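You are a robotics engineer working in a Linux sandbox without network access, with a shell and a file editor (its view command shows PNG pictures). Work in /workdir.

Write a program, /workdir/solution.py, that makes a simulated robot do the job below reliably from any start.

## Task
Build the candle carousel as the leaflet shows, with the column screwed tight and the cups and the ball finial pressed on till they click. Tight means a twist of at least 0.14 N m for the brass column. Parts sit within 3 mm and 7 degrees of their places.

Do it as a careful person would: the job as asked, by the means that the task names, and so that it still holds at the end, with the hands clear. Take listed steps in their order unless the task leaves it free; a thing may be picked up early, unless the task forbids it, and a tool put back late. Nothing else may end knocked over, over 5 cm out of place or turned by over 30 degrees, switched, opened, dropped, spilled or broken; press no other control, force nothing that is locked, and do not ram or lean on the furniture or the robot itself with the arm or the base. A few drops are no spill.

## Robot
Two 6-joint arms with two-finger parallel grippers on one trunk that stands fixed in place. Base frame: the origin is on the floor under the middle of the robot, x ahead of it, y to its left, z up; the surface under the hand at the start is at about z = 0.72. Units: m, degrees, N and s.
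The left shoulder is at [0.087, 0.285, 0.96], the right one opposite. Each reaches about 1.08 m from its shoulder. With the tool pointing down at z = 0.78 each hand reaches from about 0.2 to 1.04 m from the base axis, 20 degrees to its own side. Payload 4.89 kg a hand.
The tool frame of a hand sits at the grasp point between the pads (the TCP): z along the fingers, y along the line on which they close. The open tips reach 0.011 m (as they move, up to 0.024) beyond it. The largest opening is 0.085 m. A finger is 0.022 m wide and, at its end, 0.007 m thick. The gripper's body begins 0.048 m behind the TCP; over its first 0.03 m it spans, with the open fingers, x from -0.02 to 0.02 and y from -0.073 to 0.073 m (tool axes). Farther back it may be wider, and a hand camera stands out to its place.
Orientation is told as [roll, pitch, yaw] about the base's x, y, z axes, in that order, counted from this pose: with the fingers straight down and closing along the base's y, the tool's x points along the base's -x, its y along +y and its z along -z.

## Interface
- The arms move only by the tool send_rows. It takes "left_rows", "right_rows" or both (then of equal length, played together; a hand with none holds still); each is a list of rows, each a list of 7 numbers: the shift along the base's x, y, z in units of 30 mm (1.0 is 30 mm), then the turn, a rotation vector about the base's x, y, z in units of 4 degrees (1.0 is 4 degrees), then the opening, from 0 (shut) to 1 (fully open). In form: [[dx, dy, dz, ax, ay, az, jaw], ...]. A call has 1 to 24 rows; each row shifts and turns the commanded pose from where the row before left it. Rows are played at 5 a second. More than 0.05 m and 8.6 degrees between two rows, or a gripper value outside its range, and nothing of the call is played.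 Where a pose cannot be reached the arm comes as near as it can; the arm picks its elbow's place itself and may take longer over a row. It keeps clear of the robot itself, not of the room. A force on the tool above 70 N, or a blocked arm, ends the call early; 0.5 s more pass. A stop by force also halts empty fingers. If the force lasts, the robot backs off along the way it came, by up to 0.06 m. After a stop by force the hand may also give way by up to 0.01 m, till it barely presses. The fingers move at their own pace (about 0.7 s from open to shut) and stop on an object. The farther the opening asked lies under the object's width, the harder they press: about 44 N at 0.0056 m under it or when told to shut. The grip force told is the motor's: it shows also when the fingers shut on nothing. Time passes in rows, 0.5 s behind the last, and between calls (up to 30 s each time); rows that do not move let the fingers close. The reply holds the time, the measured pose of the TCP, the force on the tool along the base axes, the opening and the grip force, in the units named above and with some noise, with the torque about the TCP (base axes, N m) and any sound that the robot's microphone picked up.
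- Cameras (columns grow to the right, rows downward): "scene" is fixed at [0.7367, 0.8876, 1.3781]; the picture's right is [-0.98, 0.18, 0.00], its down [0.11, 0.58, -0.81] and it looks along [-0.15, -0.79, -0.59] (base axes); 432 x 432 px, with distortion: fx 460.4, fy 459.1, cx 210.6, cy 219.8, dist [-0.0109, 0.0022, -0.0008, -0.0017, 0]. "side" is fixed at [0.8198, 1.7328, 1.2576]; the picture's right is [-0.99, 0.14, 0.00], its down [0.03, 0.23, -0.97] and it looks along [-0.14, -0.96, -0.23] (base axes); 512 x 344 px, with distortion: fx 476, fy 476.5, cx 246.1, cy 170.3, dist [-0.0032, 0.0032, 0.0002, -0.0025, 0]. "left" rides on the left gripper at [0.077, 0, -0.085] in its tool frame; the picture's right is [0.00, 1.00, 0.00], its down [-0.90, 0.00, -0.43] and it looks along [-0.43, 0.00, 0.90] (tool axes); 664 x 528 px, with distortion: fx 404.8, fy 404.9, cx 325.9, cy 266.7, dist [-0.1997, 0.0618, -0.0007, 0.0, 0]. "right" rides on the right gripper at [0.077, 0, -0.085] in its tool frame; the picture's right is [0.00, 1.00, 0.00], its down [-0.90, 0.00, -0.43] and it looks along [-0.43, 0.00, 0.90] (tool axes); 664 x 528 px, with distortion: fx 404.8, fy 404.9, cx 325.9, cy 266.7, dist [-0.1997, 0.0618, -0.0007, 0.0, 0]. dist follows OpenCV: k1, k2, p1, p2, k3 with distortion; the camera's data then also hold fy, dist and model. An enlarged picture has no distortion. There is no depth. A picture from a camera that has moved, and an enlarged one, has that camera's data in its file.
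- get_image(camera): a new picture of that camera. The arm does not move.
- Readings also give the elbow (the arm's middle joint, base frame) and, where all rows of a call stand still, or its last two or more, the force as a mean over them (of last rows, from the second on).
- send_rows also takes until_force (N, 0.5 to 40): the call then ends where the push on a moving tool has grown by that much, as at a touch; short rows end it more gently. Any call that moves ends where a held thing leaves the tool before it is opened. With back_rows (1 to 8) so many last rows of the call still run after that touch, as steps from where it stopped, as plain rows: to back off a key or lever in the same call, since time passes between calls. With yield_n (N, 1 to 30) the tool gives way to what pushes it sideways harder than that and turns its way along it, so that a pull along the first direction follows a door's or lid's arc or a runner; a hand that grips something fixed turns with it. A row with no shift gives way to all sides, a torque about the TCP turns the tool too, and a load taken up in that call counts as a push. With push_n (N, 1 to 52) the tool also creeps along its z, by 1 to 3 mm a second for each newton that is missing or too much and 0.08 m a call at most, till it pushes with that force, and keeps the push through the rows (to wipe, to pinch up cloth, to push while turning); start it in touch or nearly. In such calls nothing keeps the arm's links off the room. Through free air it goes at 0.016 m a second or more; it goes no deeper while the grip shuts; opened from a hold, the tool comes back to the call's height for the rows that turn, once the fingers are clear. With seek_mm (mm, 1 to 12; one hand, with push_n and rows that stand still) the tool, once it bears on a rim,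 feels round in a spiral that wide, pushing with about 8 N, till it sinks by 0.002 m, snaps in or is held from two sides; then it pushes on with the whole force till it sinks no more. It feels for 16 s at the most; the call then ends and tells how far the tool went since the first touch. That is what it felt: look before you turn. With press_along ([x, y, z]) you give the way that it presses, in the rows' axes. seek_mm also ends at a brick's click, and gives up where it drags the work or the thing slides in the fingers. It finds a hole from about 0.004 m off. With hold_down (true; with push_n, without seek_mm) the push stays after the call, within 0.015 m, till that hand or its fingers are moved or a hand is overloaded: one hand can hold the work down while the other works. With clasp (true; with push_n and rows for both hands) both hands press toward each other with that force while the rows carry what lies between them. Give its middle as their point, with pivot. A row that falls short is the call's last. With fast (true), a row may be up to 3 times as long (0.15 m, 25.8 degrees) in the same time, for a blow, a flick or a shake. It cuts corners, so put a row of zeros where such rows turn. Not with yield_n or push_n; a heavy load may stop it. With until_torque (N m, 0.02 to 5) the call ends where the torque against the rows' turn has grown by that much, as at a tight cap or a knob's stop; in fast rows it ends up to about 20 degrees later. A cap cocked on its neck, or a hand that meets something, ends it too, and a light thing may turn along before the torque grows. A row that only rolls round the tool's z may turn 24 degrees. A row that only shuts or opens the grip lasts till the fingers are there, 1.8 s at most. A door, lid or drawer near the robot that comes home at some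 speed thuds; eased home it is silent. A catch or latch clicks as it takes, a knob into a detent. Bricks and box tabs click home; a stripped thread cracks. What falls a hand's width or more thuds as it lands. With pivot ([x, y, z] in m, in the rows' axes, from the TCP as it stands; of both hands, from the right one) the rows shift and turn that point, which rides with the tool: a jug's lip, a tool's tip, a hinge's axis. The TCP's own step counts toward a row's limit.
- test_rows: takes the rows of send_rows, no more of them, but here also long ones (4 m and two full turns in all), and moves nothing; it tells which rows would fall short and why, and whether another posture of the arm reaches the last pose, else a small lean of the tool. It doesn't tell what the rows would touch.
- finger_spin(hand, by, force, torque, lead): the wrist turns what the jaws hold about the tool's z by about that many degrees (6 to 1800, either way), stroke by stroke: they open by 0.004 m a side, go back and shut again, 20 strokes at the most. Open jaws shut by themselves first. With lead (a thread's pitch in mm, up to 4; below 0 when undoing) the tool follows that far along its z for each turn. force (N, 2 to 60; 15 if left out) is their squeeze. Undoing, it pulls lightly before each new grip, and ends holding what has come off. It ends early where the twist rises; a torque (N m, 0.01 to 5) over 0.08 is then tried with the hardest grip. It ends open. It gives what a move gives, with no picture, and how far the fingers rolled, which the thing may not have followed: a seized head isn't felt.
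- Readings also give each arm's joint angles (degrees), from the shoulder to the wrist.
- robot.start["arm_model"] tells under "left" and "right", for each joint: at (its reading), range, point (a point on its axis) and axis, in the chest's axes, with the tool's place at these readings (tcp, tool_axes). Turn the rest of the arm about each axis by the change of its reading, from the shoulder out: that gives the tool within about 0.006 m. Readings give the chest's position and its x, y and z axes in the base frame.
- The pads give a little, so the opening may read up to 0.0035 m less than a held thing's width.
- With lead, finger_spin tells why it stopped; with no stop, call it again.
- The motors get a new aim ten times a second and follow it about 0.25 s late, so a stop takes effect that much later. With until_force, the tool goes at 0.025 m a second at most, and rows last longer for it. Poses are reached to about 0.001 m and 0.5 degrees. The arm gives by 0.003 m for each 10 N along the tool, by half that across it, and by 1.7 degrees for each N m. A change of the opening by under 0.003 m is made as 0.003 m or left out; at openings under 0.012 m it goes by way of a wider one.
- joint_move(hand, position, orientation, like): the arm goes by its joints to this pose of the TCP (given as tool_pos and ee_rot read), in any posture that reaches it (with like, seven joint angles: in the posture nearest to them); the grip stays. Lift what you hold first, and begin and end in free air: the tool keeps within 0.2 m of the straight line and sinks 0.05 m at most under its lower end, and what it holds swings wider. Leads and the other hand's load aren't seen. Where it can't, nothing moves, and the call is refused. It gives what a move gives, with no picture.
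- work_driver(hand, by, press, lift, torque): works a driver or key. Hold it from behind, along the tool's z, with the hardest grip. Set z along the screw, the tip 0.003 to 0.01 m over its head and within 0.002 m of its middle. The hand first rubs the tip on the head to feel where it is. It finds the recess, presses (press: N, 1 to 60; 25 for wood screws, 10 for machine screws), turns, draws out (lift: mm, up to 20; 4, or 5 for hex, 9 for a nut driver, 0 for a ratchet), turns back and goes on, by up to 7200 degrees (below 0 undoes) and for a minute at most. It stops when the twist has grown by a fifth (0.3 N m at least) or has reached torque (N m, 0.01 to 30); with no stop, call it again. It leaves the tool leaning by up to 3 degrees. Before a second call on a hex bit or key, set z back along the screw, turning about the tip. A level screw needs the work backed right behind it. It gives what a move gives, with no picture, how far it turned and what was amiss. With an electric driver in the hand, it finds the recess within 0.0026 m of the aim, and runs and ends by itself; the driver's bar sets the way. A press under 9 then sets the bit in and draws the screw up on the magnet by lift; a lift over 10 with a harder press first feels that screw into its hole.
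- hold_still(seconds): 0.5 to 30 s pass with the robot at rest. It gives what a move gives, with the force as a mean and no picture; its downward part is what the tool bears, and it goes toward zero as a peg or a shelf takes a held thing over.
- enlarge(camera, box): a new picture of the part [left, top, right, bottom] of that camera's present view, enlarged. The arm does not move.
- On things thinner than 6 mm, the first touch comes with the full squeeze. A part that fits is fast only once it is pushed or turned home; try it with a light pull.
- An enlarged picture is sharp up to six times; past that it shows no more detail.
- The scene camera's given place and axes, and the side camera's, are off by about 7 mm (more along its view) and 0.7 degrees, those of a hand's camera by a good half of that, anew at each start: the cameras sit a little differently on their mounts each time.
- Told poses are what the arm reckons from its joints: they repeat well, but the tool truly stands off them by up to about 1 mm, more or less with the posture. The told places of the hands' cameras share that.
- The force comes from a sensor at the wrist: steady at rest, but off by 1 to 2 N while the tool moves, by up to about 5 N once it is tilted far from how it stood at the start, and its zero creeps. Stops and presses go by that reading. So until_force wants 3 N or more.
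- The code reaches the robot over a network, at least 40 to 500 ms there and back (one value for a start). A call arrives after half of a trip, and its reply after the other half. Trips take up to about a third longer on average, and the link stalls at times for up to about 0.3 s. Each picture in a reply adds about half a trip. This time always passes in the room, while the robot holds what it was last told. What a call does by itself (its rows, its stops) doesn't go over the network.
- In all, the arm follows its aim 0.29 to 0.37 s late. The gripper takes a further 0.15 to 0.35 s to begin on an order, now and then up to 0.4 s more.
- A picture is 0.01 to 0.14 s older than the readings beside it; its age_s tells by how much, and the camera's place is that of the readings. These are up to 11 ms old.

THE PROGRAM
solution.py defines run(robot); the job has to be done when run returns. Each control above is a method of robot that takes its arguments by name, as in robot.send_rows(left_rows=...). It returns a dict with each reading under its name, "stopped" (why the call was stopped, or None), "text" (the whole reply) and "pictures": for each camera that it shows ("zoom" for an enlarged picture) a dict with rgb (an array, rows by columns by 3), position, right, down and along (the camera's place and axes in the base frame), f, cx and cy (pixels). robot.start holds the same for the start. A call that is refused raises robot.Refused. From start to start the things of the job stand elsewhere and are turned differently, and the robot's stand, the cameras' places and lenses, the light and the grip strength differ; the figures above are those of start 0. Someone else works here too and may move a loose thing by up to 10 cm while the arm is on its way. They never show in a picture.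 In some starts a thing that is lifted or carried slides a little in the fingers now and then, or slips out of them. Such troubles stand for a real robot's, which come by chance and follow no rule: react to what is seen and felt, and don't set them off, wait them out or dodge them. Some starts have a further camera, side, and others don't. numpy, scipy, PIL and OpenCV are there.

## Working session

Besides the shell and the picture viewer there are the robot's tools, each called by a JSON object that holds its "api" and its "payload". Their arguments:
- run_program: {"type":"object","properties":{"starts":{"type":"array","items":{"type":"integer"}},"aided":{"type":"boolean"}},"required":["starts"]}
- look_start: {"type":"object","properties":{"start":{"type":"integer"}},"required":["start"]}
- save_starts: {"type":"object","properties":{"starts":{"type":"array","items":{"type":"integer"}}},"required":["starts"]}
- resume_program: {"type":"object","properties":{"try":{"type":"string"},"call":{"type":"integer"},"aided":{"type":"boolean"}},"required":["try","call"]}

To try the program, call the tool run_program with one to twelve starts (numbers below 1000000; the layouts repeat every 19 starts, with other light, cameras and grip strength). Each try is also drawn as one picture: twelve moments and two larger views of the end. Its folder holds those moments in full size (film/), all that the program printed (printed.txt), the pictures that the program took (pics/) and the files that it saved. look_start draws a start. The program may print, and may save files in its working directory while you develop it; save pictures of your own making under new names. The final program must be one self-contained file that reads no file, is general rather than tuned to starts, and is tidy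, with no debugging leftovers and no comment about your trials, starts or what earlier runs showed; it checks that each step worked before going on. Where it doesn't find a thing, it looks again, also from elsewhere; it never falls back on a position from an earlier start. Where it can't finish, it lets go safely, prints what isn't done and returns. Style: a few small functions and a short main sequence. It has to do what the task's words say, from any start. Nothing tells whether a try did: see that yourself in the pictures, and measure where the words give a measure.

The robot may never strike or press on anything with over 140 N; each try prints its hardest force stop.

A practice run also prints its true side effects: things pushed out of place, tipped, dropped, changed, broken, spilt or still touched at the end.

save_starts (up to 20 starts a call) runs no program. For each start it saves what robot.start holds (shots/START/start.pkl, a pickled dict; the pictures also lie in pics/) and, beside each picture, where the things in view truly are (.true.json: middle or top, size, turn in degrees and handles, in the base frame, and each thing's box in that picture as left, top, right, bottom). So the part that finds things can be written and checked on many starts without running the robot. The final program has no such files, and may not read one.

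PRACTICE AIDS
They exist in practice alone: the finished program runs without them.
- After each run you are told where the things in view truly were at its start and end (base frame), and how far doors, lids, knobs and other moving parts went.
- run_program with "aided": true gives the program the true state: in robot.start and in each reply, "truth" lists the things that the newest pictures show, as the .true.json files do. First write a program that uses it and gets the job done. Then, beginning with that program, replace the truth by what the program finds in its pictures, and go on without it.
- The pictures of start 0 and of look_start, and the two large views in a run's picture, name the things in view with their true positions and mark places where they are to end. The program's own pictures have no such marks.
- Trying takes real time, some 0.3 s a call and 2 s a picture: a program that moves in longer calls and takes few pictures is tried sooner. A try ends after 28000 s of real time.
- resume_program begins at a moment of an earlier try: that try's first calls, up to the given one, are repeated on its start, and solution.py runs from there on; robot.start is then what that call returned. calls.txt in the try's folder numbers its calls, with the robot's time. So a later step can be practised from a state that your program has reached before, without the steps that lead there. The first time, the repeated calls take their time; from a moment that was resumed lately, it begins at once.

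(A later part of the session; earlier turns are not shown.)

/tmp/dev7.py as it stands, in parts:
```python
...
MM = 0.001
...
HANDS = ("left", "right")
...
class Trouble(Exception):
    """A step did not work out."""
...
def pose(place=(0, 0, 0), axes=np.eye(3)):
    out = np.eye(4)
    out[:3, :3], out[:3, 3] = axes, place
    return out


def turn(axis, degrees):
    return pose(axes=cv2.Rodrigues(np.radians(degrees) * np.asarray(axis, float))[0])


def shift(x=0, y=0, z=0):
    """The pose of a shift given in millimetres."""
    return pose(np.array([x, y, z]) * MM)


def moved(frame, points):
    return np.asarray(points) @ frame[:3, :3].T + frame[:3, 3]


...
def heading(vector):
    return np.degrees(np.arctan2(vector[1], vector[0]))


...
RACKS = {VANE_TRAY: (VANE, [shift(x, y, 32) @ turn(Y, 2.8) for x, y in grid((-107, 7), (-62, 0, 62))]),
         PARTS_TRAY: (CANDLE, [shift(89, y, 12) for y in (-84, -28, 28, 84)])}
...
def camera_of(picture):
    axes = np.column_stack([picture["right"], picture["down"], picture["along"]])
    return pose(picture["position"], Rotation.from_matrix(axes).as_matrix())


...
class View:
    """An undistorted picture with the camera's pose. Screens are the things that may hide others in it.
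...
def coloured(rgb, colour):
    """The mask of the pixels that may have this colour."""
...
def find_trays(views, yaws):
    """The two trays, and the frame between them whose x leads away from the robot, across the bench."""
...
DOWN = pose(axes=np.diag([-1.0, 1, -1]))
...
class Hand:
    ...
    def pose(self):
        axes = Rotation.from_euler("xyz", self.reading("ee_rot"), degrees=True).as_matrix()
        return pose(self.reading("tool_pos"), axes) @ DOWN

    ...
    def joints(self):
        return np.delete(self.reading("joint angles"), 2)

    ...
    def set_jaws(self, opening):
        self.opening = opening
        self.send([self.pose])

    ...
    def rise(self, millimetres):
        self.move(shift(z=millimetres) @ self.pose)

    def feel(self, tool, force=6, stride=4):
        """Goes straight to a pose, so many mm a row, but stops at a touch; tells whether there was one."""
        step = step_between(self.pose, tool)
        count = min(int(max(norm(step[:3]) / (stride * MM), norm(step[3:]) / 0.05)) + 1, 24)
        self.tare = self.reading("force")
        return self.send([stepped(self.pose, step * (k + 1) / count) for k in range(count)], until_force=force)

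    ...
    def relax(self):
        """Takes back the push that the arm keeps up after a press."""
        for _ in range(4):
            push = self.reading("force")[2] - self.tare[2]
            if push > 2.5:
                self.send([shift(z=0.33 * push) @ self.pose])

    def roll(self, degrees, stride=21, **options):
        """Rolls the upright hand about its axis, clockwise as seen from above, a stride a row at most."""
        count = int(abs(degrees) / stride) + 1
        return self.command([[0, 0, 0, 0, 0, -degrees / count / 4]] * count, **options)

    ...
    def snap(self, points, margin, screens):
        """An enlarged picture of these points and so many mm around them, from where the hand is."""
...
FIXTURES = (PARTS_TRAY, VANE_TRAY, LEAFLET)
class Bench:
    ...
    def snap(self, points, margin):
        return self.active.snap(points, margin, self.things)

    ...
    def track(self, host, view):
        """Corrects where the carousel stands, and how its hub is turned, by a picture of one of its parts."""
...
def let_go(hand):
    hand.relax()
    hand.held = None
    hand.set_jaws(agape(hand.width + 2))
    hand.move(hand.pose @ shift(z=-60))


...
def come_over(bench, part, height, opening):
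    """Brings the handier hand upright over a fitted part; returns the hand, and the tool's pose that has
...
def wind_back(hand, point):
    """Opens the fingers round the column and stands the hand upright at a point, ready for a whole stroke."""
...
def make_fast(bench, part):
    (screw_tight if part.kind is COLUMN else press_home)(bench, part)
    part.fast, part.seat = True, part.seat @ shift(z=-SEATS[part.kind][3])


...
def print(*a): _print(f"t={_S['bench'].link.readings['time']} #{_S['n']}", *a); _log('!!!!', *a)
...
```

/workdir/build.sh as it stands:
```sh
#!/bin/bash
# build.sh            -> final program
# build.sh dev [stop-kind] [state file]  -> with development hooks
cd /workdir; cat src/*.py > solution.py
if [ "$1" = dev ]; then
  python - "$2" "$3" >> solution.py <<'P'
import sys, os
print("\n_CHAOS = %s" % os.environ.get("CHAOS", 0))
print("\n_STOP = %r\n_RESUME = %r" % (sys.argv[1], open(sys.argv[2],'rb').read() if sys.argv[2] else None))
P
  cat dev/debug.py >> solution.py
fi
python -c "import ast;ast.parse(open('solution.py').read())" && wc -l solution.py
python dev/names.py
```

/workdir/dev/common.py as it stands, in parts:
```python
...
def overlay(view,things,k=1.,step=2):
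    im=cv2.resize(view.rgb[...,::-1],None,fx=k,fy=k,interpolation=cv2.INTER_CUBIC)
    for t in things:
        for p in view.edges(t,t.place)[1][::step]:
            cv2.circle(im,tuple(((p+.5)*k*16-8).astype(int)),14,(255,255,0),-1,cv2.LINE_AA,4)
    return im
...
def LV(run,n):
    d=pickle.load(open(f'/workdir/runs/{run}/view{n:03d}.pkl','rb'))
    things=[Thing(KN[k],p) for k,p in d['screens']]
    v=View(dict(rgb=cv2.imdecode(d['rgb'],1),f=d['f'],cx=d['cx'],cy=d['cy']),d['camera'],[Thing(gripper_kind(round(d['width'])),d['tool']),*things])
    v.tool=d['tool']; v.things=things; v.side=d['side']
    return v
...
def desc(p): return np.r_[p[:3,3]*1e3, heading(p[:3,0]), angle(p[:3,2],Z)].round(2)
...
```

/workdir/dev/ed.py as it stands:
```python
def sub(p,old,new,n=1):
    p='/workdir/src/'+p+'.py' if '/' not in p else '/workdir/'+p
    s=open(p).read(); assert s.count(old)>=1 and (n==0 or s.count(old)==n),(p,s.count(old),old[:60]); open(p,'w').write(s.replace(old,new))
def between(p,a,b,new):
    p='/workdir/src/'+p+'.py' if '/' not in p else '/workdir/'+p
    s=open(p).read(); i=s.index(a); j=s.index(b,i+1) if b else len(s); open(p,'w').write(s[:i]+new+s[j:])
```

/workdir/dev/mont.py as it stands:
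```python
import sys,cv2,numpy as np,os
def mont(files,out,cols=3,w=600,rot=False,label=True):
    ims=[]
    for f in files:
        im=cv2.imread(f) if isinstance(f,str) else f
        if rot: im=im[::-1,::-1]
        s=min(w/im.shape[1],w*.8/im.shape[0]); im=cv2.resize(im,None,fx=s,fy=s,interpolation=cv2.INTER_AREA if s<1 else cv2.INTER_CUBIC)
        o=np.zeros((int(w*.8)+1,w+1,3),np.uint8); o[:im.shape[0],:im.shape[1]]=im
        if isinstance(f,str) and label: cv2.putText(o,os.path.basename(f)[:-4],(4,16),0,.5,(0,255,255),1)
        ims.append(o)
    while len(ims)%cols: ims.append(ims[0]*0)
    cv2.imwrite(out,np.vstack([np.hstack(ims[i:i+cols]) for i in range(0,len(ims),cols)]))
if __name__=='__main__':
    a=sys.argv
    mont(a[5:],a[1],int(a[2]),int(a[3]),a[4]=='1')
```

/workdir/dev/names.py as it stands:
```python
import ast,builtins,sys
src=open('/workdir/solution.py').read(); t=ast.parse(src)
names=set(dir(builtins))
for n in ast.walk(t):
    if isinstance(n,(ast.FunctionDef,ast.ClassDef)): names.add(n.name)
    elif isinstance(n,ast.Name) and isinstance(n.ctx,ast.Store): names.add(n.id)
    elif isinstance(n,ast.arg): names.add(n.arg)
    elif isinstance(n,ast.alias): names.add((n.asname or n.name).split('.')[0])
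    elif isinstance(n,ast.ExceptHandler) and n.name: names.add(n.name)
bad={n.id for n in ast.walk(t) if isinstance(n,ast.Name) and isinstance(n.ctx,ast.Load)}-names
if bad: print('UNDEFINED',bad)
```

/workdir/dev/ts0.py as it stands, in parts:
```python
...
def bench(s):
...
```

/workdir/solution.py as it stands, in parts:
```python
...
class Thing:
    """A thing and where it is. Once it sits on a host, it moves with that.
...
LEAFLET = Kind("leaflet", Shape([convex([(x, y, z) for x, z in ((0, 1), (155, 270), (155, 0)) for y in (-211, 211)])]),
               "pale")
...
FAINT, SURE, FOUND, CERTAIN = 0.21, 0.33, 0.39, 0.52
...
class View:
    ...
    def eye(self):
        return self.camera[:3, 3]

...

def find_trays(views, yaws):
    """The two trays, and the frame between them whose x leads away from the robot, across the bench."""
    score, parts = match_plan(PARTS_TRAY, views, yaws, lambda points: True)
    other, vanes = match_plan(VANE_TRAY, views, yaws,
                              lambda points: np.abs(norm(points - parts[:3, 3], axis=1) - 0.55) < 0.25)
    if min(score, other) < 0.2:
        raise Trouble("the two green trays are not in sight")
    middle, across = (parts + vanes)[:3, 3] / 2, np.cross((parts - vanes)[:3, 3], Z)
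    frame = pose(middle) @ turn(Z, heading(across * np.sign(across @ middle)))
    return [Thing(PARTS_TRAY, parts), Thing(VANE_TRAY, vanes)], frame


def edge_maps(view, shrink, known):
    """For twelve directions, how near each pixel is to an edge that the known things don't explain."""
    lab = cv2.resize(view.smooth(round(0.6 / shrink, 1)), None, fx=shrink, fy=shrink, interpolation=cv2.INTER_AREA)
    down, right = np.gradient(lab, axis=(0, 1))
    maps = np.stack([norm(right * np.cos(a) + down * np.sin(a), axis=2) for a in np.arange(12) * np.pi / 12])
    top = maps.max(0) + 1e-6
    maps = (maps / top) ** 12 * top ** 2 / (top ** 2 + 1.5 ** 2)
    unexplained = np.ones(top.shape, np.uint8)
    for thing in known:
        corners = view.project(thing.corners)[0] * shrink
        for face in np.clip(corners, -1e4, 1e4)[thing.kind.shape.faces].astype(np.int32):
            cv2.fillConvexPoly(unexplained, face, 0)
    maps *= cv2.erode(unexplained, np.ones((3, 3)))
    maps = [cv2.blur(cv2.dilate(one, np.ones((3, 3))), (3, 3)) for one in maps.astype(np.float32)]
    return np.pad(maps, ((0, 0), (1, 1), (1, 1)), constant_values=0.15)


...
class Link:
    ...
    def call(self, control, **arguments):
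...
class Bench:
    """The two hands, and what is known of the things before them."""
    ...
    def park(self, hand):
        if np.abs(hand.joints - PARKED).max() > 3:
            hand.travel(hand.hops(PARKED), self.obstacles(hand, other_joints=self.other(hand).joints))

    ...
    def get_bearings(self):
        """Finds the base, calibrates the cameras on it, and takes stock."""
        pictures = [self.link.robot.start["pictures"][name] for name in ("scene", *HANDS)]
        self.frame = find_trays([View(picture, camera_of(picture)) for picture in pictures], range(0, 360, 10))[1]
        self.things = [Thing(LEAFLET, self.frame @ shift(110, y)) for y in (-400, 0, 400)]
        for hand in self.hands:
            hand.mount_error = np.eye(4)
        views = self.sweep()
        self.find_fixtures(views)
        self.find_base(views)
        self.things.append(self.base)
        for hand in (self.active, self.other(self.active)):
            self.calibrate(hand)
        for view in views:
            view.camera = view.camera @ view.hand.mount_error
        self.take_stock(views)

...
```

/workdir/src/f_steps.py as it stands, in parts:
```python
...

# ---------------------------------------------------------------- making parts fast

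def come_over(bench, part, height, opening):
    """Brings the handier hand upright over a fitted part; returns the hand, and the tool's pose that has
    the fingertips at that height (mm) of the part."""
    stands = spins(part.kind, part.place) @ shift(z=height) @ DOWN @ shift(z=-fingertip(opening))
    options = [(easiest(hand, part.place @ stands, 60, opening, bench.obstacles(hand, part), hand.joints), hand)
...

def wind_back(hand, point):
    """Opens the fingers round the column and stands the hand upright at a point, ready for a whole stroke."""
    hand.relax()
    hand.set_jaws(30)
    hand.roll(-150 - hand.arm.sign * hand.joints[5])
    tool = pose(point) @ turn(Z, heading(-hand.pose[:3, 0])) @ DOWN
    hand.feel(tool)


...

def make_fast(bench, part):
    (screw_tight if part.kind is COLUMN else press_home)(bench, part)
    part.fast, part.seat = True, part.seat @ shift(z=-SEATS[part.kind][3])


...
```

```bash
cd /workdir && grep -E "TRACE|column a" runs/034_start80/log.txt | sed 's/\[ */[/g; s/  */ /g'
```

```text
 v18 column a=0.56 d=[-0.59 0.4 -0. ] r=[-0.01 -0.01 0. ] at=[680.74 131.52 745. ] 0.0s
TRACE free [0 0 -1][0. 0.][-0.07 0.04 -0. ] [0 -1 0][0.1 -0. ][-0.09 0.09 -0. ] [0 0 -1][0.1 -0.1][0.04 0.07 -0.02] [0 1 0][-0.1 -0.1][0.08 0.05 -0.01] [1 1 0][-0.1 -0.1][0.1 -0.05 -0.01] [1 0 0][-0.1 -0. ][0.01 -0.08 -0.02] [1 0 0][-0.2 0.2][0.04 -0.09 -0.03] [0 0 0][0.1 0.3][0.02 -0.08 -0.01] [0 0 0][-0.2 -0.4][-0.03 -0.09 0. ] [0 0 0][-0.3 -0.1][-0.05 -0.07 -0.01]
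TRACE push12 [-3 1 -11][0.3 -0.2][-0.09 0.08 -0.04] [-2 4 -13][0.1 -0.2][0.02 0.11 -0.03] [0 4 -12][-0.1 -0.2][-0.02 0.11 -0.04] [3 3 -13][-0.2 -0.2][0.14 -0.07 -0.04] [4 2 -12][-0.2 0. ][0.08 -0.01 -0.05] [4 -1 -12][-0. 0.1][0.1 0. -0.04] [3 -2 -13][0. 0.2][0.16 0. -0.02] [2 -4 -12][0.2 0.4][0.05 -0.2 -0.04] [1 0 -10][0.2 0.1][0.02 -0.05 -0.04] [0 -1 -12][0.3 0.1][-0.08 -0.02 -0.03]
 v19 column a=0.55 d=[0.82 -0.19 -0. ] r=[0.01 0. 0. ] at=[681.56 131.34 745. ] 0.0s
TRACE nopush [2 0 0][0.7 0.3][-0.16 0.13 -0.03] [1 1 0][1. 0.4][0.02 0.06 -0.04] [2 1 0][0.6 0.4][0.03 0.02 -0.04] [0 0 0][0.5 -0.1][0.04 0. -0.03] [0 0 -1][0.3 -0.5][0.11 0.07 -0.03] [1 0 1][-0.1 -0.4][0.03 -0.07 -0. ] [1 0 1][-0.5 -0. ][0.09 -0.12 -0.01] [0 0 2][-0.3 -0. ][0.02 -0.06 0. ] [0 -1 1][-0. -0.][-0.07 -0.09 -0.01] [0 0 1][-0.1 0.4][-0.09 0. 0. ]
 v20 column a=0.53 d=[0.39 0.13 -0. ] r=[0.01 0.01 0. ] at=[681.93 131.49 745. ] 0.0s
TRACE palm20 [0 6 -20][0. 0.5][-0.21 -0.1 -0.05] [2 6 -19][0.4 0.7][-0.18 0.12 -0.04] [6 7 -20][0.6 0.6][-0.15 0.16 -0.05] [7 5 -20][0.9 0.6][0. 0.3 -0.05] [9 1 -21][1.2 0.1][0.06 0.19 -0.06] [8 -4 -20][1.2 -0. ][0.1 0.08 -0.03] [3 -5 -22][1.3 -0.2][0.18 0.07 -0.02] [3 -5 -22][1. -0.5][0.3 -0.15 -0.03] [-2 -4 -19][0.9 -0.5][0.13 -0.21 -0.03] [-2 -1 -19][0.6 -0.7][0.01 -0.25 -0.04]
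 v21 column a=0.51 d=[0.47 0.1 -0. ] r=[0. 0. -0.] at=[682.4 131.6 745. ] 0.4s
```

```bash
cd /workdir && PYTHONPATH=dev python - <<'E'
from ed import *
between('f_steps','def wind_back(','def make_fast(','''def wind_back(bench, hand, column, height):
    """Opens the fingers and centres the upright hand on the column at this height (mm), ready for a whole stroke."""
    hand.relax()
    hand.set_jaws(30)
    hand.roll(-150 - hand.arm.sign * hand.joints[5])
    bench.track(column, bench.snap([column.spot], 40))
    hand.feel(pose(moved(column.place, height * MM * Z)) @ turn(Z, heading(-hand.pose[:3, 0])) @ DOWN)


def run_down(hand):
    """Turns the column by one stroke, slowly and pressing a little so that the base stays; tells if it came snug."""
    hand.set_jaws(0)
    return any(hand.roll(150, 6.5, push_n=13, until_torque=float(np.clip(0.11 - hand.twist, 0.06, 0.1)))
               or hand.twist > 0.08 for _ in range(2))


def tighten(hand):
    """Turns on with the palm on the spindle, which leaves the pads' whole hold for the twist; tells if it is tight."""
    hand.feel(shift(z=-20) @ hand.pose, 5)
    hand.set_jaws(0)
    for _ in range(20):
        hand.roll(2, push_n=20)
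        if hand.twist > TIGHT:
            return True
    return False


def screw_tight(bench, column):
    hand, _ = come_over(bench, column, 110, 30)
    for _ in range(10):
        wind_back(bench, hand, column, 136)
        if run_down(hand):
            wind_back(bench, hand, column, 127)
            if tighten(hand):
                let_go(hand)
                hand.rise(20)
                return
    raise Trouble("the column does not come tight")


''')
sub('f_steps','''# ---------------------------------------------------------------- making parts fast

''','''# ---------------------------------------------------------------- making parts fast

TIGHT = 0.21  # N m: the 0.14 that are asked for, with a margin for the wrist sensor's error


''')
E
sed '/== column/,$d' runs/033_start76/log.txt | grep -v "^   v[0-9]" | cut -c1-200; grep -n -E "Trouble|stock" runs/033_start76/log.txt | cut -c1-200
```

```text
   search column x1 v1+5: 0.12[798 201 746   0   0] 0.10[799 182 746   0   0] 0.07[643   5 758   0   0] 0.06[815 201 746   0   0] 0s
   search column x1 v1+5: 0.20[813 195 741  92   0] 0.14[793 205 741  92   0] 0.10[703  70 753  92   0] 1s
   search cup x1 v1+5: 0.54[802 198 743   0   0] 0.13[789 182 743   0   0] 1s
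   search cup x1 v1+5: 0.30[802 198 743  56   2] 0.27[817 204 744  65   0] 1s
   search cup x1 v1+5: 0.37[801 197 743 116   0] 1s
   search cup x1 v1+5: 0.45[801 197 743 180   0] 0.15[789 186 743 180   0] 1s
   search candle x1 v1+5: 0.47[889 169 734  90   0] 0.46[875 163 734  90   0] 0.35[845  13 726  90   0] 0.32[ 499 -353  726   90    0] 2s
   search candle x1 v1+5: 0.55[858 155 767   0   0] 0.44[878 164 767   0   0] 0.31[821 111 767   0   0] 0.26[ 521 -354  759    2    2] 1s
  examine candle [878. 164. 767.] 0.025
   search candle x2 v12+2: 0.35[893 180 734  90   0] 0.16[892 182 767   0   0] 0.13[873 160 734  90   0] 0.10[868 154 767   0   0] 0s
   search candle x12 v12+2: 0.38[873 162 759  70   0] 0.32[891 180 747  70   0] 0.20[882 186 779  20   0] 2s
  examine candle [845.  13. 726.] 0.025
   search candle x2 v14+2: 0.29[865  19 726  90   0] 0.15[846  -4 726  90   0] 0.14[863   0 759   0   0] 0.09[859  15 759   0   0] 1s
   search candle x12 v14+2: 0.23[835   3 734 110   0] 0.17[853  -3 771  20   0] 0.15[844  12 750  90   0] 2s
  examine candle [ 499. -353.  726.] 0.025
   search candle x2 v16+2: 0.32[ 520 -362  726   90    0] 0.18[ 490 -348  759    0    0] 0.16[ 506 -357  759    0    0] 0.15[ 499 -353  726   90    0] 0s
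   search candle x12 v16+2: 0.28[ 520 -356  739   70    0] 0.20[ 488 -346  771   20    0] 0.18[ 507 -357  759   20    0] 1s
   search hub x1 v1+5: 0.51[689 254 746   0   0] 0.28[ 419 -351  738    0    0] 0.25[ 445 -366  738    0    0] 0.21[ 408 -363  738    0    0] 5s
   search vane x1 v1+5: 0.59[597 -72 728  37   2] 0.58[ 381 -186  726   34    0] 0.55[452 -77 754   5   2] 0.42[496 -32 753   7   2] 16s
   search vane x1 v1+5: 0.55[597 -72 728 143   2] 0.44[ 381 -186  727  145    2] 0.32[496 -31 749 162   2] 0.31[ 456 -386  729  150    0] 14s
  examine vane [496. -32. 753.] 0.025
   search vane x2 v18+2: 0.23[498 -32 749  15   2] 0.16[490 -40 737 150   0] 1s
   search vane x12 v18+2: 0.37[496 -33 756   7   2] 0.21[492 -34 772 143   0] 3s
  examine vane [ 401. -122.  734.] 0.025
   search vane x2 v20+2: 0.23[ 408 -117  746    9    2] 0.14[ 409 -126  734   34    0] 1s
   search vane x12 v20+2: 0.51[ 409 -121  756    4    2] 3s
  examine vane [ 456. -386.  729.] 0.025
   search vane x2 v22+2: 0.17[ 460 -381  726   34    0] 0.17[ 430 -398  726   34    0] 0.16[ 437 -381  726   34    0] 0.16[ 474 -401  729  150    0] 1s
   search vane x12 v22+2: 0.19[ 451 -383  750   34    0] 0.18[ 475 -398  759   34    0] 0.15[ 454 -362  753  150    0] 0.14[ 432 -378  747   34    0] 3s
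  examine vane [ 488. -198.  748.] 0.025
   search vane x2 v24+2: 0.23[ 489 -199  750   15    2] 0.18[ 482 -207  737  150    0] 0.14[ 492 -224  734   34    0] 1s
   search vane x12 v24+2: 0.28[ 485 -202  767   34    0] 0.22[ 488 -199  751   17    2] 3s
  examine vane [ 408. -119.  748.] 0.025
   search vane x2 v26+2: 0.17[ 405 -142  734   34    0] 0.14[ 420 -125  734  161    2] 0.11[ 383 -118  737  150    0] 1s
   search vane x12 v26+2: 0.19[ 416 -132  758   34    0] 0.14[ 421 -130  743   44    0] 3s
   search finial x1 v1+5: 0.62[581 181 731  82   0] 0.36[ 493 -345  731   82    0] 0.33[568 171 731  82   0] 0.25[ 483 -331  731   82    0] 1s
stock: missing {'column': 1, 'cup': 3, 'candle': 3, 'vane': 2} base [649.58  70.96 720.  ] fitted 0 cpu 84
       cup [802.34 198.15 743.  ] tilt 0 0.3
       candle [858.01 154.67 767.  ] tilt 0 0.3
       hub [689.3  253.71 746.  ] tilt 0 0.3
       vane [597.16 -71.98 728.4 ] tilt 37 2
       vane [ 381.17 -185.84  726.36] tilt 34 0.3
       vane [451.98 -76.58 753.98] tilt 5 2
       vane [ 408.53 -120.78  755.67] tilt 4 2
       finial [580.85 180.76 730.98] tilt 82 0.3
!!!! missing {'column': 1, 'cup': 3, 'candle': 3, 'vane': 2}
[array([ 1.44, -1.15, -5.4 , -0.49,  0.01, -0.07]), array([  2.74,   0.01, -11.16,   0.3 ,   0.16,   0.05])]
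   search column x1 v28+5: 0.66[810 331 746   0   0] 0.17[837 245 746   0   0] 0.11[778 302 746   0   0] 0.11[788 316 746   0   0] 1s
   search cup x1 v28+5: 0.62[777 298 743   0   0] 0.61[838 241 743   0   0] 0.58[917 336 735   0   0] 1s
stock: missing {} base [649.52  70.9  720.  ] fitted 0 cpu 104
       cup [802.34 198.15 743.  ] tilt 0 0.3
       candle [858.01 154.67 767.  ] tilt 0 0.3
       hub [689.3  253.71 746.  ] tilt 0 0.3
       vane [597.16 -71.98 728.4 ] tilt 37 2
       vane [ 381.17 -185.84  726.36] tilt 34 0.3
       vane [451.98 -76.58 753.98] tilt 5 2
       vane [ 408.53 -120.78  755.67] tilt 4 2
       finial [580.85 180.76 730.98] tilt 82 0.3
       candle [818.42 110.46 771.  ] tilt 0 0.3
       candle [890.9  195.56 770.99] tilt 0 0.3
       candle [927.12 238.57 770.99] tilt 0 0.3
       vane [495.55 -33.43 755.36] tilt 3 0.3
       vane [ 487.22 -200.09  755.39] tilt 3 0.3
       column [809.83 330.9  746.02] tilt 0 0.3
       cup [777.49 297.84 743.02] tilt 0 0.3
       cup [838.02 240.8  743.01] tilt 0 0.3
       cup [917.44 335.95 735.02] tilt 0 0.3
54:stock: missing {'column': 1, 'cup': 3, 'candle': 3, 'vane': 2} base [649.58  70.96 720.  ] fitted 0 cpu 84
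110:stock: missing {} base [649.52  70.9  720.  ] fitted 0 cpu 104
```

```bash
cd /workdir && ls runs/033_start76/pics | head -5; cat > /tmp/q.py <<'E'
exec(open('/workdir/dev/common.py').read())
ims=[cv2.resize(cv2.imread('/workdir/runs/033_start76/pics/000_scene.png'),(418,332))]
fx=LV('033_start76',12).things
print([(t.kind.name,desc(t.place)) for t in fx if t.kind in FIXTURES])
print([(t.kind.name,desc(t.place)) for t in LV('033_start76',1).things])
for n in range(1,6):
    v=LV('033_start76',n); del v.screens[1:]; ims.append(cv2.resize(overlay(v,[t for t in fx if t.kind in RACKS]),(418,332),interpolation=cv2.INTER_AREA))
cv2.imwrite('/workdir/v/a.png',np.vstack([np.hstack(ims[:3]),np.hstack(ims[3:])]))
E
python /tmp/q.py
```

```text
000_left.json
000_left.png
000_right.json
000_right.png
000_scene.json
[('parts tray', array([ 490.49, -130.11,  720.  ,  -54.85,    0.  ])), ('vane tray', array([782.15, 195.19, 720.  , -53.57,   0.  ])), ('leaflet', array([ 609.16, -134.37,  720.  ,  -45.1 ,    0.  ]))]
[('leaflet', array([ 297.17, -670.06,  720.  ,  -31.73,    0.  ])), ('leaflet', array([ 507.56, -329.86,  720.  ,  -31.73,    0.  ])), ('leaflet', array([717.94,  10.34, 720.  , -31.73,   0.  ]))]
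```

View /workdir/v/a.png

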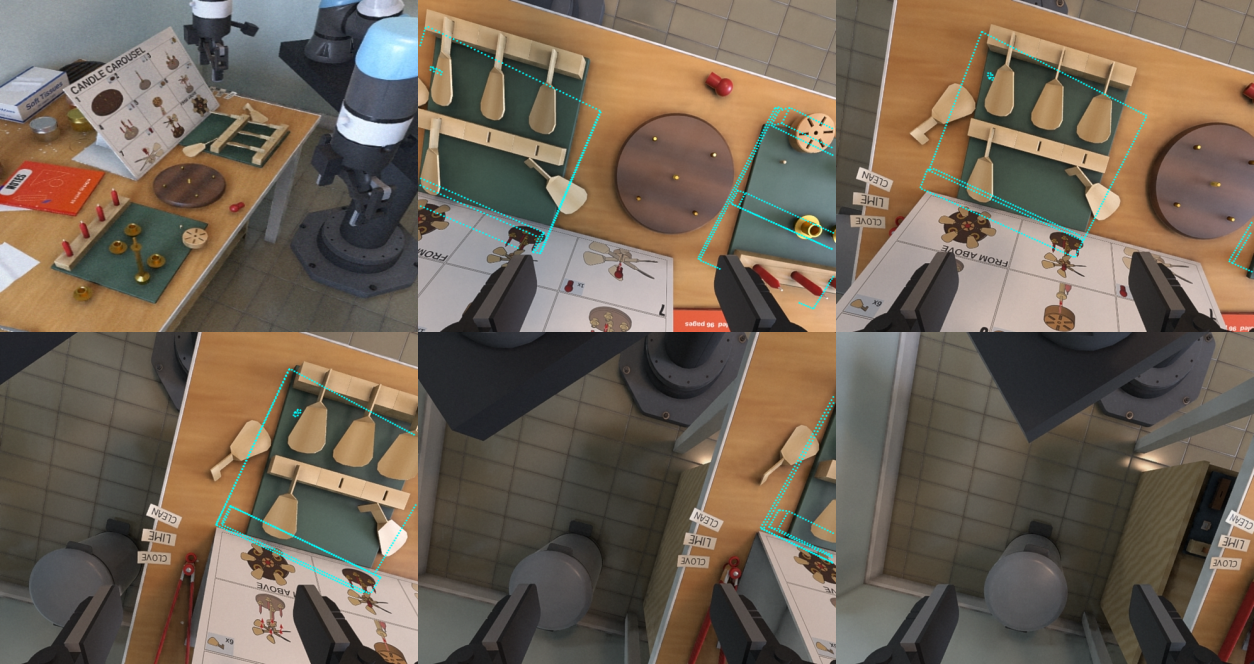

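{"api": "save_starts", "payload": {"starts": [76,1000,1001,1002,1003,1004,1005,1006,1007,1008,1009,1010,1011,1012,1013,1014,1015,1016,1017,1018]}}

```text
shots/76: start.pkl, pics/000_scene.true.json, pics/000_right.true.json, pics/000_left.true.json, pics/000_side.true.json
shots/1000: start.pkl, pics/000_scene.true.json, pics/000_right.true.json, pics/000_left.true.json, pics/000_side.true.json
shots/1001: start.pkl, pics/000_scene.true.json, pics/000_right.true.json, pics/000_left.true.json, pics/000_side.true.json
shots/1002: start.pkl, pics/000_scene.true.json, pics/000_right.true.json, pics/000_left.true.json, pics/000_side.true.json
shots/1003: start.pkl, pics/000_scene.true.json, pics/000_right.true.json, pics/000_left.true.json, pics/000_side.true.json
shots/1004: start.pkl, pics/000_scene.true.json, pics/000_right.true.json, pics/000_left.true.json, pics/000_side.true.json
shots/1005: start.pkl, pics/000_scene.true.json, pics/000_right.true.json, pics/000_left.true.json, pics/000_side.true.json
shots/1006: start.pkl, pics/000_scene.true.json, pics/000_right.true.json, pics/000_left.true.json, pics/000_side.true.json
shots/1007: start.pkl, pics/000_scene.true.json, pics/000_right.true.json, pics/000_left.true.json, pics/000_side.true.json
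shots/1008: start.pkl, pics/000_scene.true.json, pics/000_right.true.json, pics/000_left.true.json, pics/000_side.true.json
shots/1009: start.pkl, pics/000_scene.true.json, pics/000_right.true.json, pics/000_left.true.json, pics/000_side.true.json
shots/1010: start.pkl, pics/000_scene.true.json, pics/000_right.true.json, pics/000_left.true.json, pics/000_side.true.json
shots/1011: start.pkl, pics/000_scene.true.json, pics/000_right.true.json, pics/000_left.true.json, pics/000_side.true.json
shots/1012: start.pkl, pics/000_scene.true.json, pics/000_right.true.json, pics/000_left.true.json, pics/000_side.true.json
shots/1013: start.pkl, pics/000_scene.true.json, pics/000_right.true.json, pics/000_left.true.json, pics/000_side.true.json
shots/1014: start.pkl, pics/000_scene.true.json, pics/000_right.true.json, pics/000_left.true.json, pics/000_side.true.json
shots/1015: start.pkl, pics/000_scene.true.json, pics/000_right.true.json, pics/000_left.true.json, pics/000_side.true.json
shots/1016: start.pkl, pics/000_scene.true.json, pics/000_right.true.json, pics/000_left.true.json, pics/000_side.true.json
shots/1017: start.pkl, pics/000_scene.true.json, pics/000_right.true.json, pics/000_left.true.json, pics/000_side.true.json
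shots/1018: start.pkl, pics/000_scene.true.json, pics/000_right.true.json, pics/000_left.true.json, pics/000_side.true.json
```

{"api": "save_starts", "payload": {"starts": [1019,1020,1021,1022,1023,1024,1025,1026,1027,1028,1029,1030,1031,1032,1033,1034,1035,1036,1037,1038]}}

```text
shots/1019: start.pkl, pics/000_scene.true.json, pics/000_right.true.json, pics/000_left.true.json, pics/000_side.true.json
shots/1020: start.pkl, pics/000_scene.true.json, pics/000_right.true.json, pics/000_left.true.json, pics/000_side.true.json
shots/1021: start.pkl, pics/000_scene.true.json, pics/000_right.true.json, pics/000_left.true.json, pics/000_side.true.json
shots/1022: start.pkl, pics/000_scene.true.json, pics/000_right.true.json, pics/000_left.true.json, pics/000_side.true.json
shots/1023: start.pkl, pics/000_scene.true.json, pics/000_right.true.json, pics/000_left.true.json, pics/000_side.true.json
shots/1024: start.pkl, pics/000_scene.true.json, pics/000_right.true.json, pics/000_left.true.json, pics/000_side.true.json
shots/1025: start.pkl, pics/000_scene.true.json, pics/000_right.true.json, pics/000_left.true.json, pics/000_side.true.json
shots/1026: start.pkl, pics/000_scene.true.json, pics/000_right.true.json, pics/000_left.true.json, pics/000_side.true.json
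shots/1027: start.pkl, pics/000_scene.true.json, pics/000_right.true.json, pics/000_left.true.json, pics/000_side.true.json
shots/1028: start.pkl, pics/000_scene.true.json, pics/000_right.true.json, pics/000_left.true.json, pics/000_side.true.json
shots/1029: start.pkl, pics/000_scene.true.json, pics/000_right.true.json, pics/000_left.true.json, pics/000_side.true.json
shots/1030: start.pkl, pics/000_scene.true.json, pics/000_right.true.json, pics/000_left.true.json, pics/000_side.true.json
shots/1031: start.pkl, pics/000_scene.true.json, pics/000_right.true.json, pics/000_left.true.json, pics/000_side.true.json
shots/1032: start.pkl, pics/000_scene.true.json, pics/000_right.true.json, pics/000_left.true.json, pics/000_side.true.json
shots/1033: start.pkl, pics/000_scene.true.json, pics/000_right.true.json, pics/000_left.true.json, pics/000_side.true.json
shots/1034: start.pkl, pics/000_scene.true.json, pics/000_right.true.json, pics/000_left.true.json, pics/000_side.true.json
shots/1035: start.pkl, pics/000_scene.true.json, pics/000_right.true.json, pics/000_left.true.json, pics/000_side.true.json
shots/1036: start.pkl, pics/000_scene.true.json, pics/000_right.true.json, pics/000_left.true.json, pics/000_side.true.json
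shots/1037: start.pkl, pics/000_scene.true.json, pics/000_right.true.json, pics/000_left.true.json, pics/000_side.true.json
shots/1038: start.pkl, pics/000_scene.true.json, pics/000_right.true.json, pics/000_left.true.json, pics/000_side.true.json
```

{"api": "save_starts", "payload": {"starts": [1039,1040,1041,1042,1043,1044,1045,1046,1047,1048,1049,1050,1051,1052,1053,1054,1055,1056,1057,1058]}}

```text
shots/1039: start.pkl, pics/000_scene.true.json, pics/000_right.true.json, pics/000_left.true.json, pics/000_side.true.json
shots/1040: start.pkl, pics/000_scene.true.json, pics/000_right.true.json, pics/000_left.true.json, pics/000_side.true.json
shots/1041: start.pkl, pics/000_scene.true.json, pics/000_right.true.json, pics/000_left.true.json, pics/000_side.true.json
shots/1042: start.pkl, pics/000_scene.true.json, pics/000_right.true.json, pics/000_left.true.json, pics/000_side.true.json
shots/1043: start.pkl, pics/000_scene.true.json, pics/000_right.true.json, pics/000_left.true.json, pics/000_side.true.json
shots/1044: start.pkl, pics/000_scene.true.json, pics/000_right.true.json, pics/000_left.true.json, pics/000_side.true.json
shots/1045: start.pkl, pics/000_scene.true.json, pics/000_right.true.json, pics/000_left.true.json, pics/000_side.true.json
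shots/1046: start.pkl, pics/000_scene.true.json, pics/000_right.true.json, pics/000_left.true.json, pics/000_side.true.json
shots/1047: start.pkl, pics/000_scene.true.json, pics/000_right.true.json, pics/000_left.true.json, pics/000_side.true.json
shots/1048: start.pkl, pics/000_scene.true.json, pics/000_right.true.json, pics/000_left.true.json, pics/000_side.true.json
shots/1049: start.pkl, pics/000_scene.true.json, pics/000_right.true.json, pics/000_left.true.json, pics/000_side.true.json
shots/1050: start.pkl, pics/000_scene.true.json, pics/000_right.true.json, pics/000_left.true.json, pics/000_side.true.json
shots/1051: start.pkl, pics/000_scene.true.json, pics/000_right.true.json, pics/000_left.true.json, pics/000_side.true.json
shots/1052: start.pkl, pics/000_scene.true.json, pics/000_right.true.json, pics/000_left.true.json, pics/000_side.true.json
shots/1053: start.pkl, pics/000_scene.true.json, pics/000_right.true.json, pics/000_left.true.json, pics/000_side.true.json
start 1054: the simulator could not run this start; take another
shots/1055: start.pkl, pics/000_scene.true.json, pics/000_right.true.json, pics/000_left.true.json, pics/000_side.true.json
shots/1056: start.pkl, pics/000_scene.true.json, pics/000_right.true.json, pics/000_left.true.json, pics/000_side.true.json
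shots/1057: start.pkl, pics/000_scene.true.json, pics/000_right.true.json, pics/000_left.true.json, pics/000_side.true.json
shots/1058: start.pkl, pics/000_scene.true.json, pics/000_right.true.json, pics/000_left.true.json, pics/000_side.true.json
```

```bash
cd /workdir && ls shots | tr '\n' ' '; ls shots/76 shots/76/pics; python -c "
import json;d=json.load(open('shots/76/pics/000_scene.true.json'));print(str(d)[:500])"
```

```text
0 1 10 1000 1001 1002 1003 1004 1005 1006 1007 1008 1009 1010 1011 1012 1013 1014 1015 1016 1017 1018 1019 1020 1021 1022 1023 1024 1025 1026 1027 1028 1029 1030 1031 1032 1033 1034 1035 1036 1037 1038 1039 1040 1041 1042 1043 1044 1045 1046 1047 1048 1049 1050 1051 1052 1053 1055 1056 1057 1058 11 12 13 14 15 16 17 18 2 26 3 4 5 6 7 76 8 9 shots/76:
pics
start.pkl

shots/76/pics:
000_left.json
000_left.png
000_left.true.json
000_right.json
000_right.png
000_right.true.json
000_scene.json
000_scene.png
000_scene.true.json
000_side.json
000_side.png
000_side.true.json
{'time_s': 0.0, 'things': [{'name': 'carousel base', 'centre': [0.65, 0.071, 0.737], 'size': [0.164, 0.164, 0.034], 'yaw': -134.0, 'tilt': 0, 'foot_top_z': [0.72, 0.754], 'box': [158, 212, 234, 271]}, {'name': 'chime candle', 'centre': [0.927, 0.238, 0.771], 'size': [0.012, 0.012, 0.078], 'yaw': -130.0, 'tilt': 0, 'foot_top_z': [0.732, 0.81], 'box': [64, 311, 76, 334]}, {'name': 'chime candle', 'centre': [0.891, 0.196, 0.771], 'size': [0.012, 0.012, 0.078], 'yaw': -130.0, 'tilt': 0, 'foot_top_z'
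```

```bash
cd /workdir && cat > dev/first.py <<'E'
exec(open('/workdir/dev/common.py').read())
import json,time
SC=[]
_mp=match_plan
def match_plan(*a):
    r=_mp(*a); SC.append(r[0]); return r
starts=sorted(int(s) for s in os.listdir('/workdir/shots'))[int(sys.argv[1])::2]
bad=[];mins=[]
for s in starts:
    st=pickle.load(open(f'/workdir/shots/{s}/start.pkl','rb'))
    T={t['name']:t for c in ('left','right','side','scene') if os.path.exists(f'/workdir/shots/{s}/pics/000_{c}.true.json') for t in json.load(open(f'/workdir/shots/{s}/pics/000_{c}.true.json'))['things']}
    base=np.array(T['carousel base']['centre']); SC.clear(); t=time.process_time()
    try:
        trays,fr=find_trays([View(st['pictures'][n],camera_of(st['pictures'][n])) for n in ('scene',*HANDS)],range(0,360,10))
        loc=moved(inv(fr),base)[:2]/MM; yaw=heading(fr[:3,0])+(45 if s%19!=16 else 0); left=moved(inv(fr),trays[0].spot)[1]>0
        if np.abs(loc).max()>70 or abs(yaw)>10 or not left: bad.append((s,loc.round(),round(yaw),left,np.round(SC,2)))
        else: mins.append(round(float(min(SC[:2])),2))
    except Trouble: bad.append((s,np.round(SC,2)))
print(*bad,sep='\n'); print(sorted(mins),time.process_time()-t)
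E
export OMP_NUM_THREADS=1; (python dev/first.py 0 > /tmp/a.txt 2>&1 & python dev/first.py 1 > /tmp/b.txt 2>&1; wait); cat /tmp/a.txt /tmp/b.txt
```

```text
(76, array([ 20., 416.]), 13, np.False_, array([0.66, 0.62], dtype=float32))
(1051, array([0.68, 0.11], dtype=float32))
[0.38, 0.39, 0.4, 0.42, 0.42, 0.43, 0.46, 0.46, 0.47, 0.47, 0.47, 0.49, 0.5, 0.5, 0.51, 0.52, 0.52, 0.52, 0.53, 0.53, 0.54, 0.54, 0.55, 0.55, 0.55, 0.55, 0.56, 0.56, 0.56, 0.57, 0.58, 0.58, 0.59, 0.59, 0.6, 0.6, 0.6, 0.62] 0.5501117800000017
(26, array([-73.,  28.]), 16, np.True_, array([0.68, 0.33], dtype=float32))
[0.31, 0.34, 0.37, 0.39, 0.4, 0.43, 0.44, 0.44, 0.45, 0.45, 0.46, 0.47, 0.48, 0.48, 0.48, 0.49, 0.49, 0.49, 0.49, 0.51, 0.51, 0.51, 0.51, 0.52, 0.52, 0.53, 0.53, 0.53, 0.54, 0.55, 0.55, 0.55, 0.56, 0.56, 0.56, 0.57, 0.63, 0.63] 0.5552039699999973
```

```bash
cd /workdir && cat > /tmp/q.py <<'E'
exec(open('/workdir/dev/common.py').read())
rows=[]
for s in map(int,sys.argv[1:]):
    st=pickle.load(open(f'/workdir/shots/{s}/start.pkl','rb')); row=[]
    for n in ('scene',*HANDS):
        rgb=st['pictures'][n]['rgb']; m=coloured(rgb,'green'); im=rgb[...,::-1].copy()
        row.append(cv2.resize(im,(230,200),interpolation=cv2.INTER_AREA)); im[m]=(255,0,255)
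        row.append(cv2.resize(im,(230,200),interpolation=cv2.INTER_AREA))
    rows.append(np.hstack(row))
cv2.imwrite('/workdir/v/a.png',np.vstack(rows))
E
python /tmp/q.py 76 1051 26
```

```text
(no output)
```

View /workdir/v/a.png

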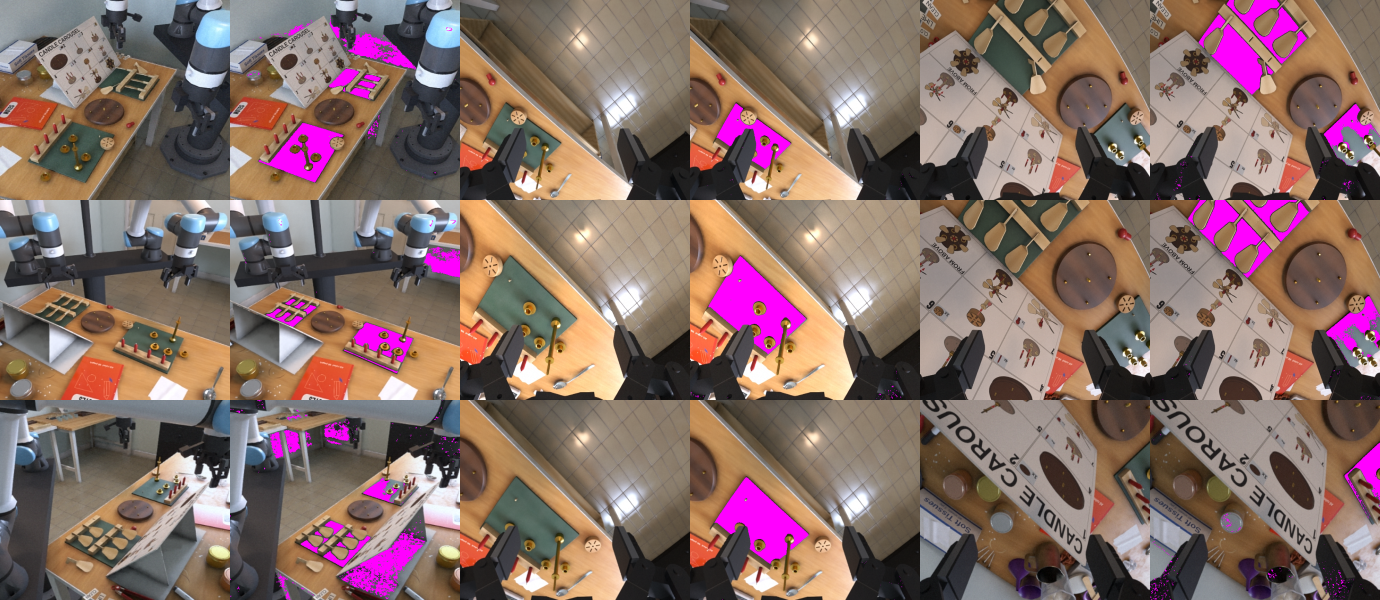

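```bash
cd /workdir && PYTHONPATH=dev python - <<'E'
from ed import *
between('c_vision','def find_trays(','def edge_maps(','''def find_trays(views, yaws):
    """The two trays, and the frame between them whose x leads away from the robot, across the bench."""
    pairs = []
    for first, second in itertools.permutations(RACKS):
        score, place = match_plan(first, views, yaws, lambda points: True)
        other_score, other = match_plan(second, views, yaws,
                                        lambda points: np.abs(norm(points - place[:3, 3], axis=1) - 0.55) < 0.25)
        pairs.append((min(score, other_score), Thing(first, place), Thing(second, other)))
    score, one, other = max(pairs, key=lambda pair: pair[0])
    if score < FAINT:
        raise Trouble("the two green trays are not in sight")
    middle, across = (one.place + other.place)[:3, 3] / 2, np.cross((one.place - other.place)[:3, 3], Z)
    return [one, other], pose(middle) @ turn(Z, heading(across * np.sign(across @ middle)))


''')
sub('e_bench','''        pictures = [self.link.robot.start["pictures"][name] for name in ("scene", *HANDS)]
        self.frame = find_trays([View(picture, camera_of(picture)) for picture in pictures], range(0, 360, 10))[1]
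        self.things = [Thing(LEAFLET, self.frame @ shift(110, y)) for y in (-400, 0, 400)]
        for hand in self.hands:
            hand.mount_error = np.eye(4)
''','''        for hand in self.hands:
            self.park(hand)
            hand.mount_error = np.eye(4)
        scene = self.link.call("get_image", camera="scene")["pictures"]["scene"]
        overview = [View(scene, camera_of(scene)), *(hand.snap([hand.pose[:3, 3]], 500, []) for hand in self.hands)]
        self.frame = find_trays(overview, range(0, 360, 10))[1]
        self.things = [Thing(LEAFLET, self.frame @ shift(110, y)) for y in (-400, 0, 400)]
''')
E
./build.sh dev none; cat >> solution.py <<'E'
_mp = match_plan
def match_plan(*a):
    r = _mp(*a); print(a[0].name, round(float(r[0]), 2), r[1][:2, 3], round(heading(r[1][:3, 0]))); return r
def _sweep(self): raise SystemExit
Bench.sweep = _sweep
E
```

```text
1894 solution.py
```

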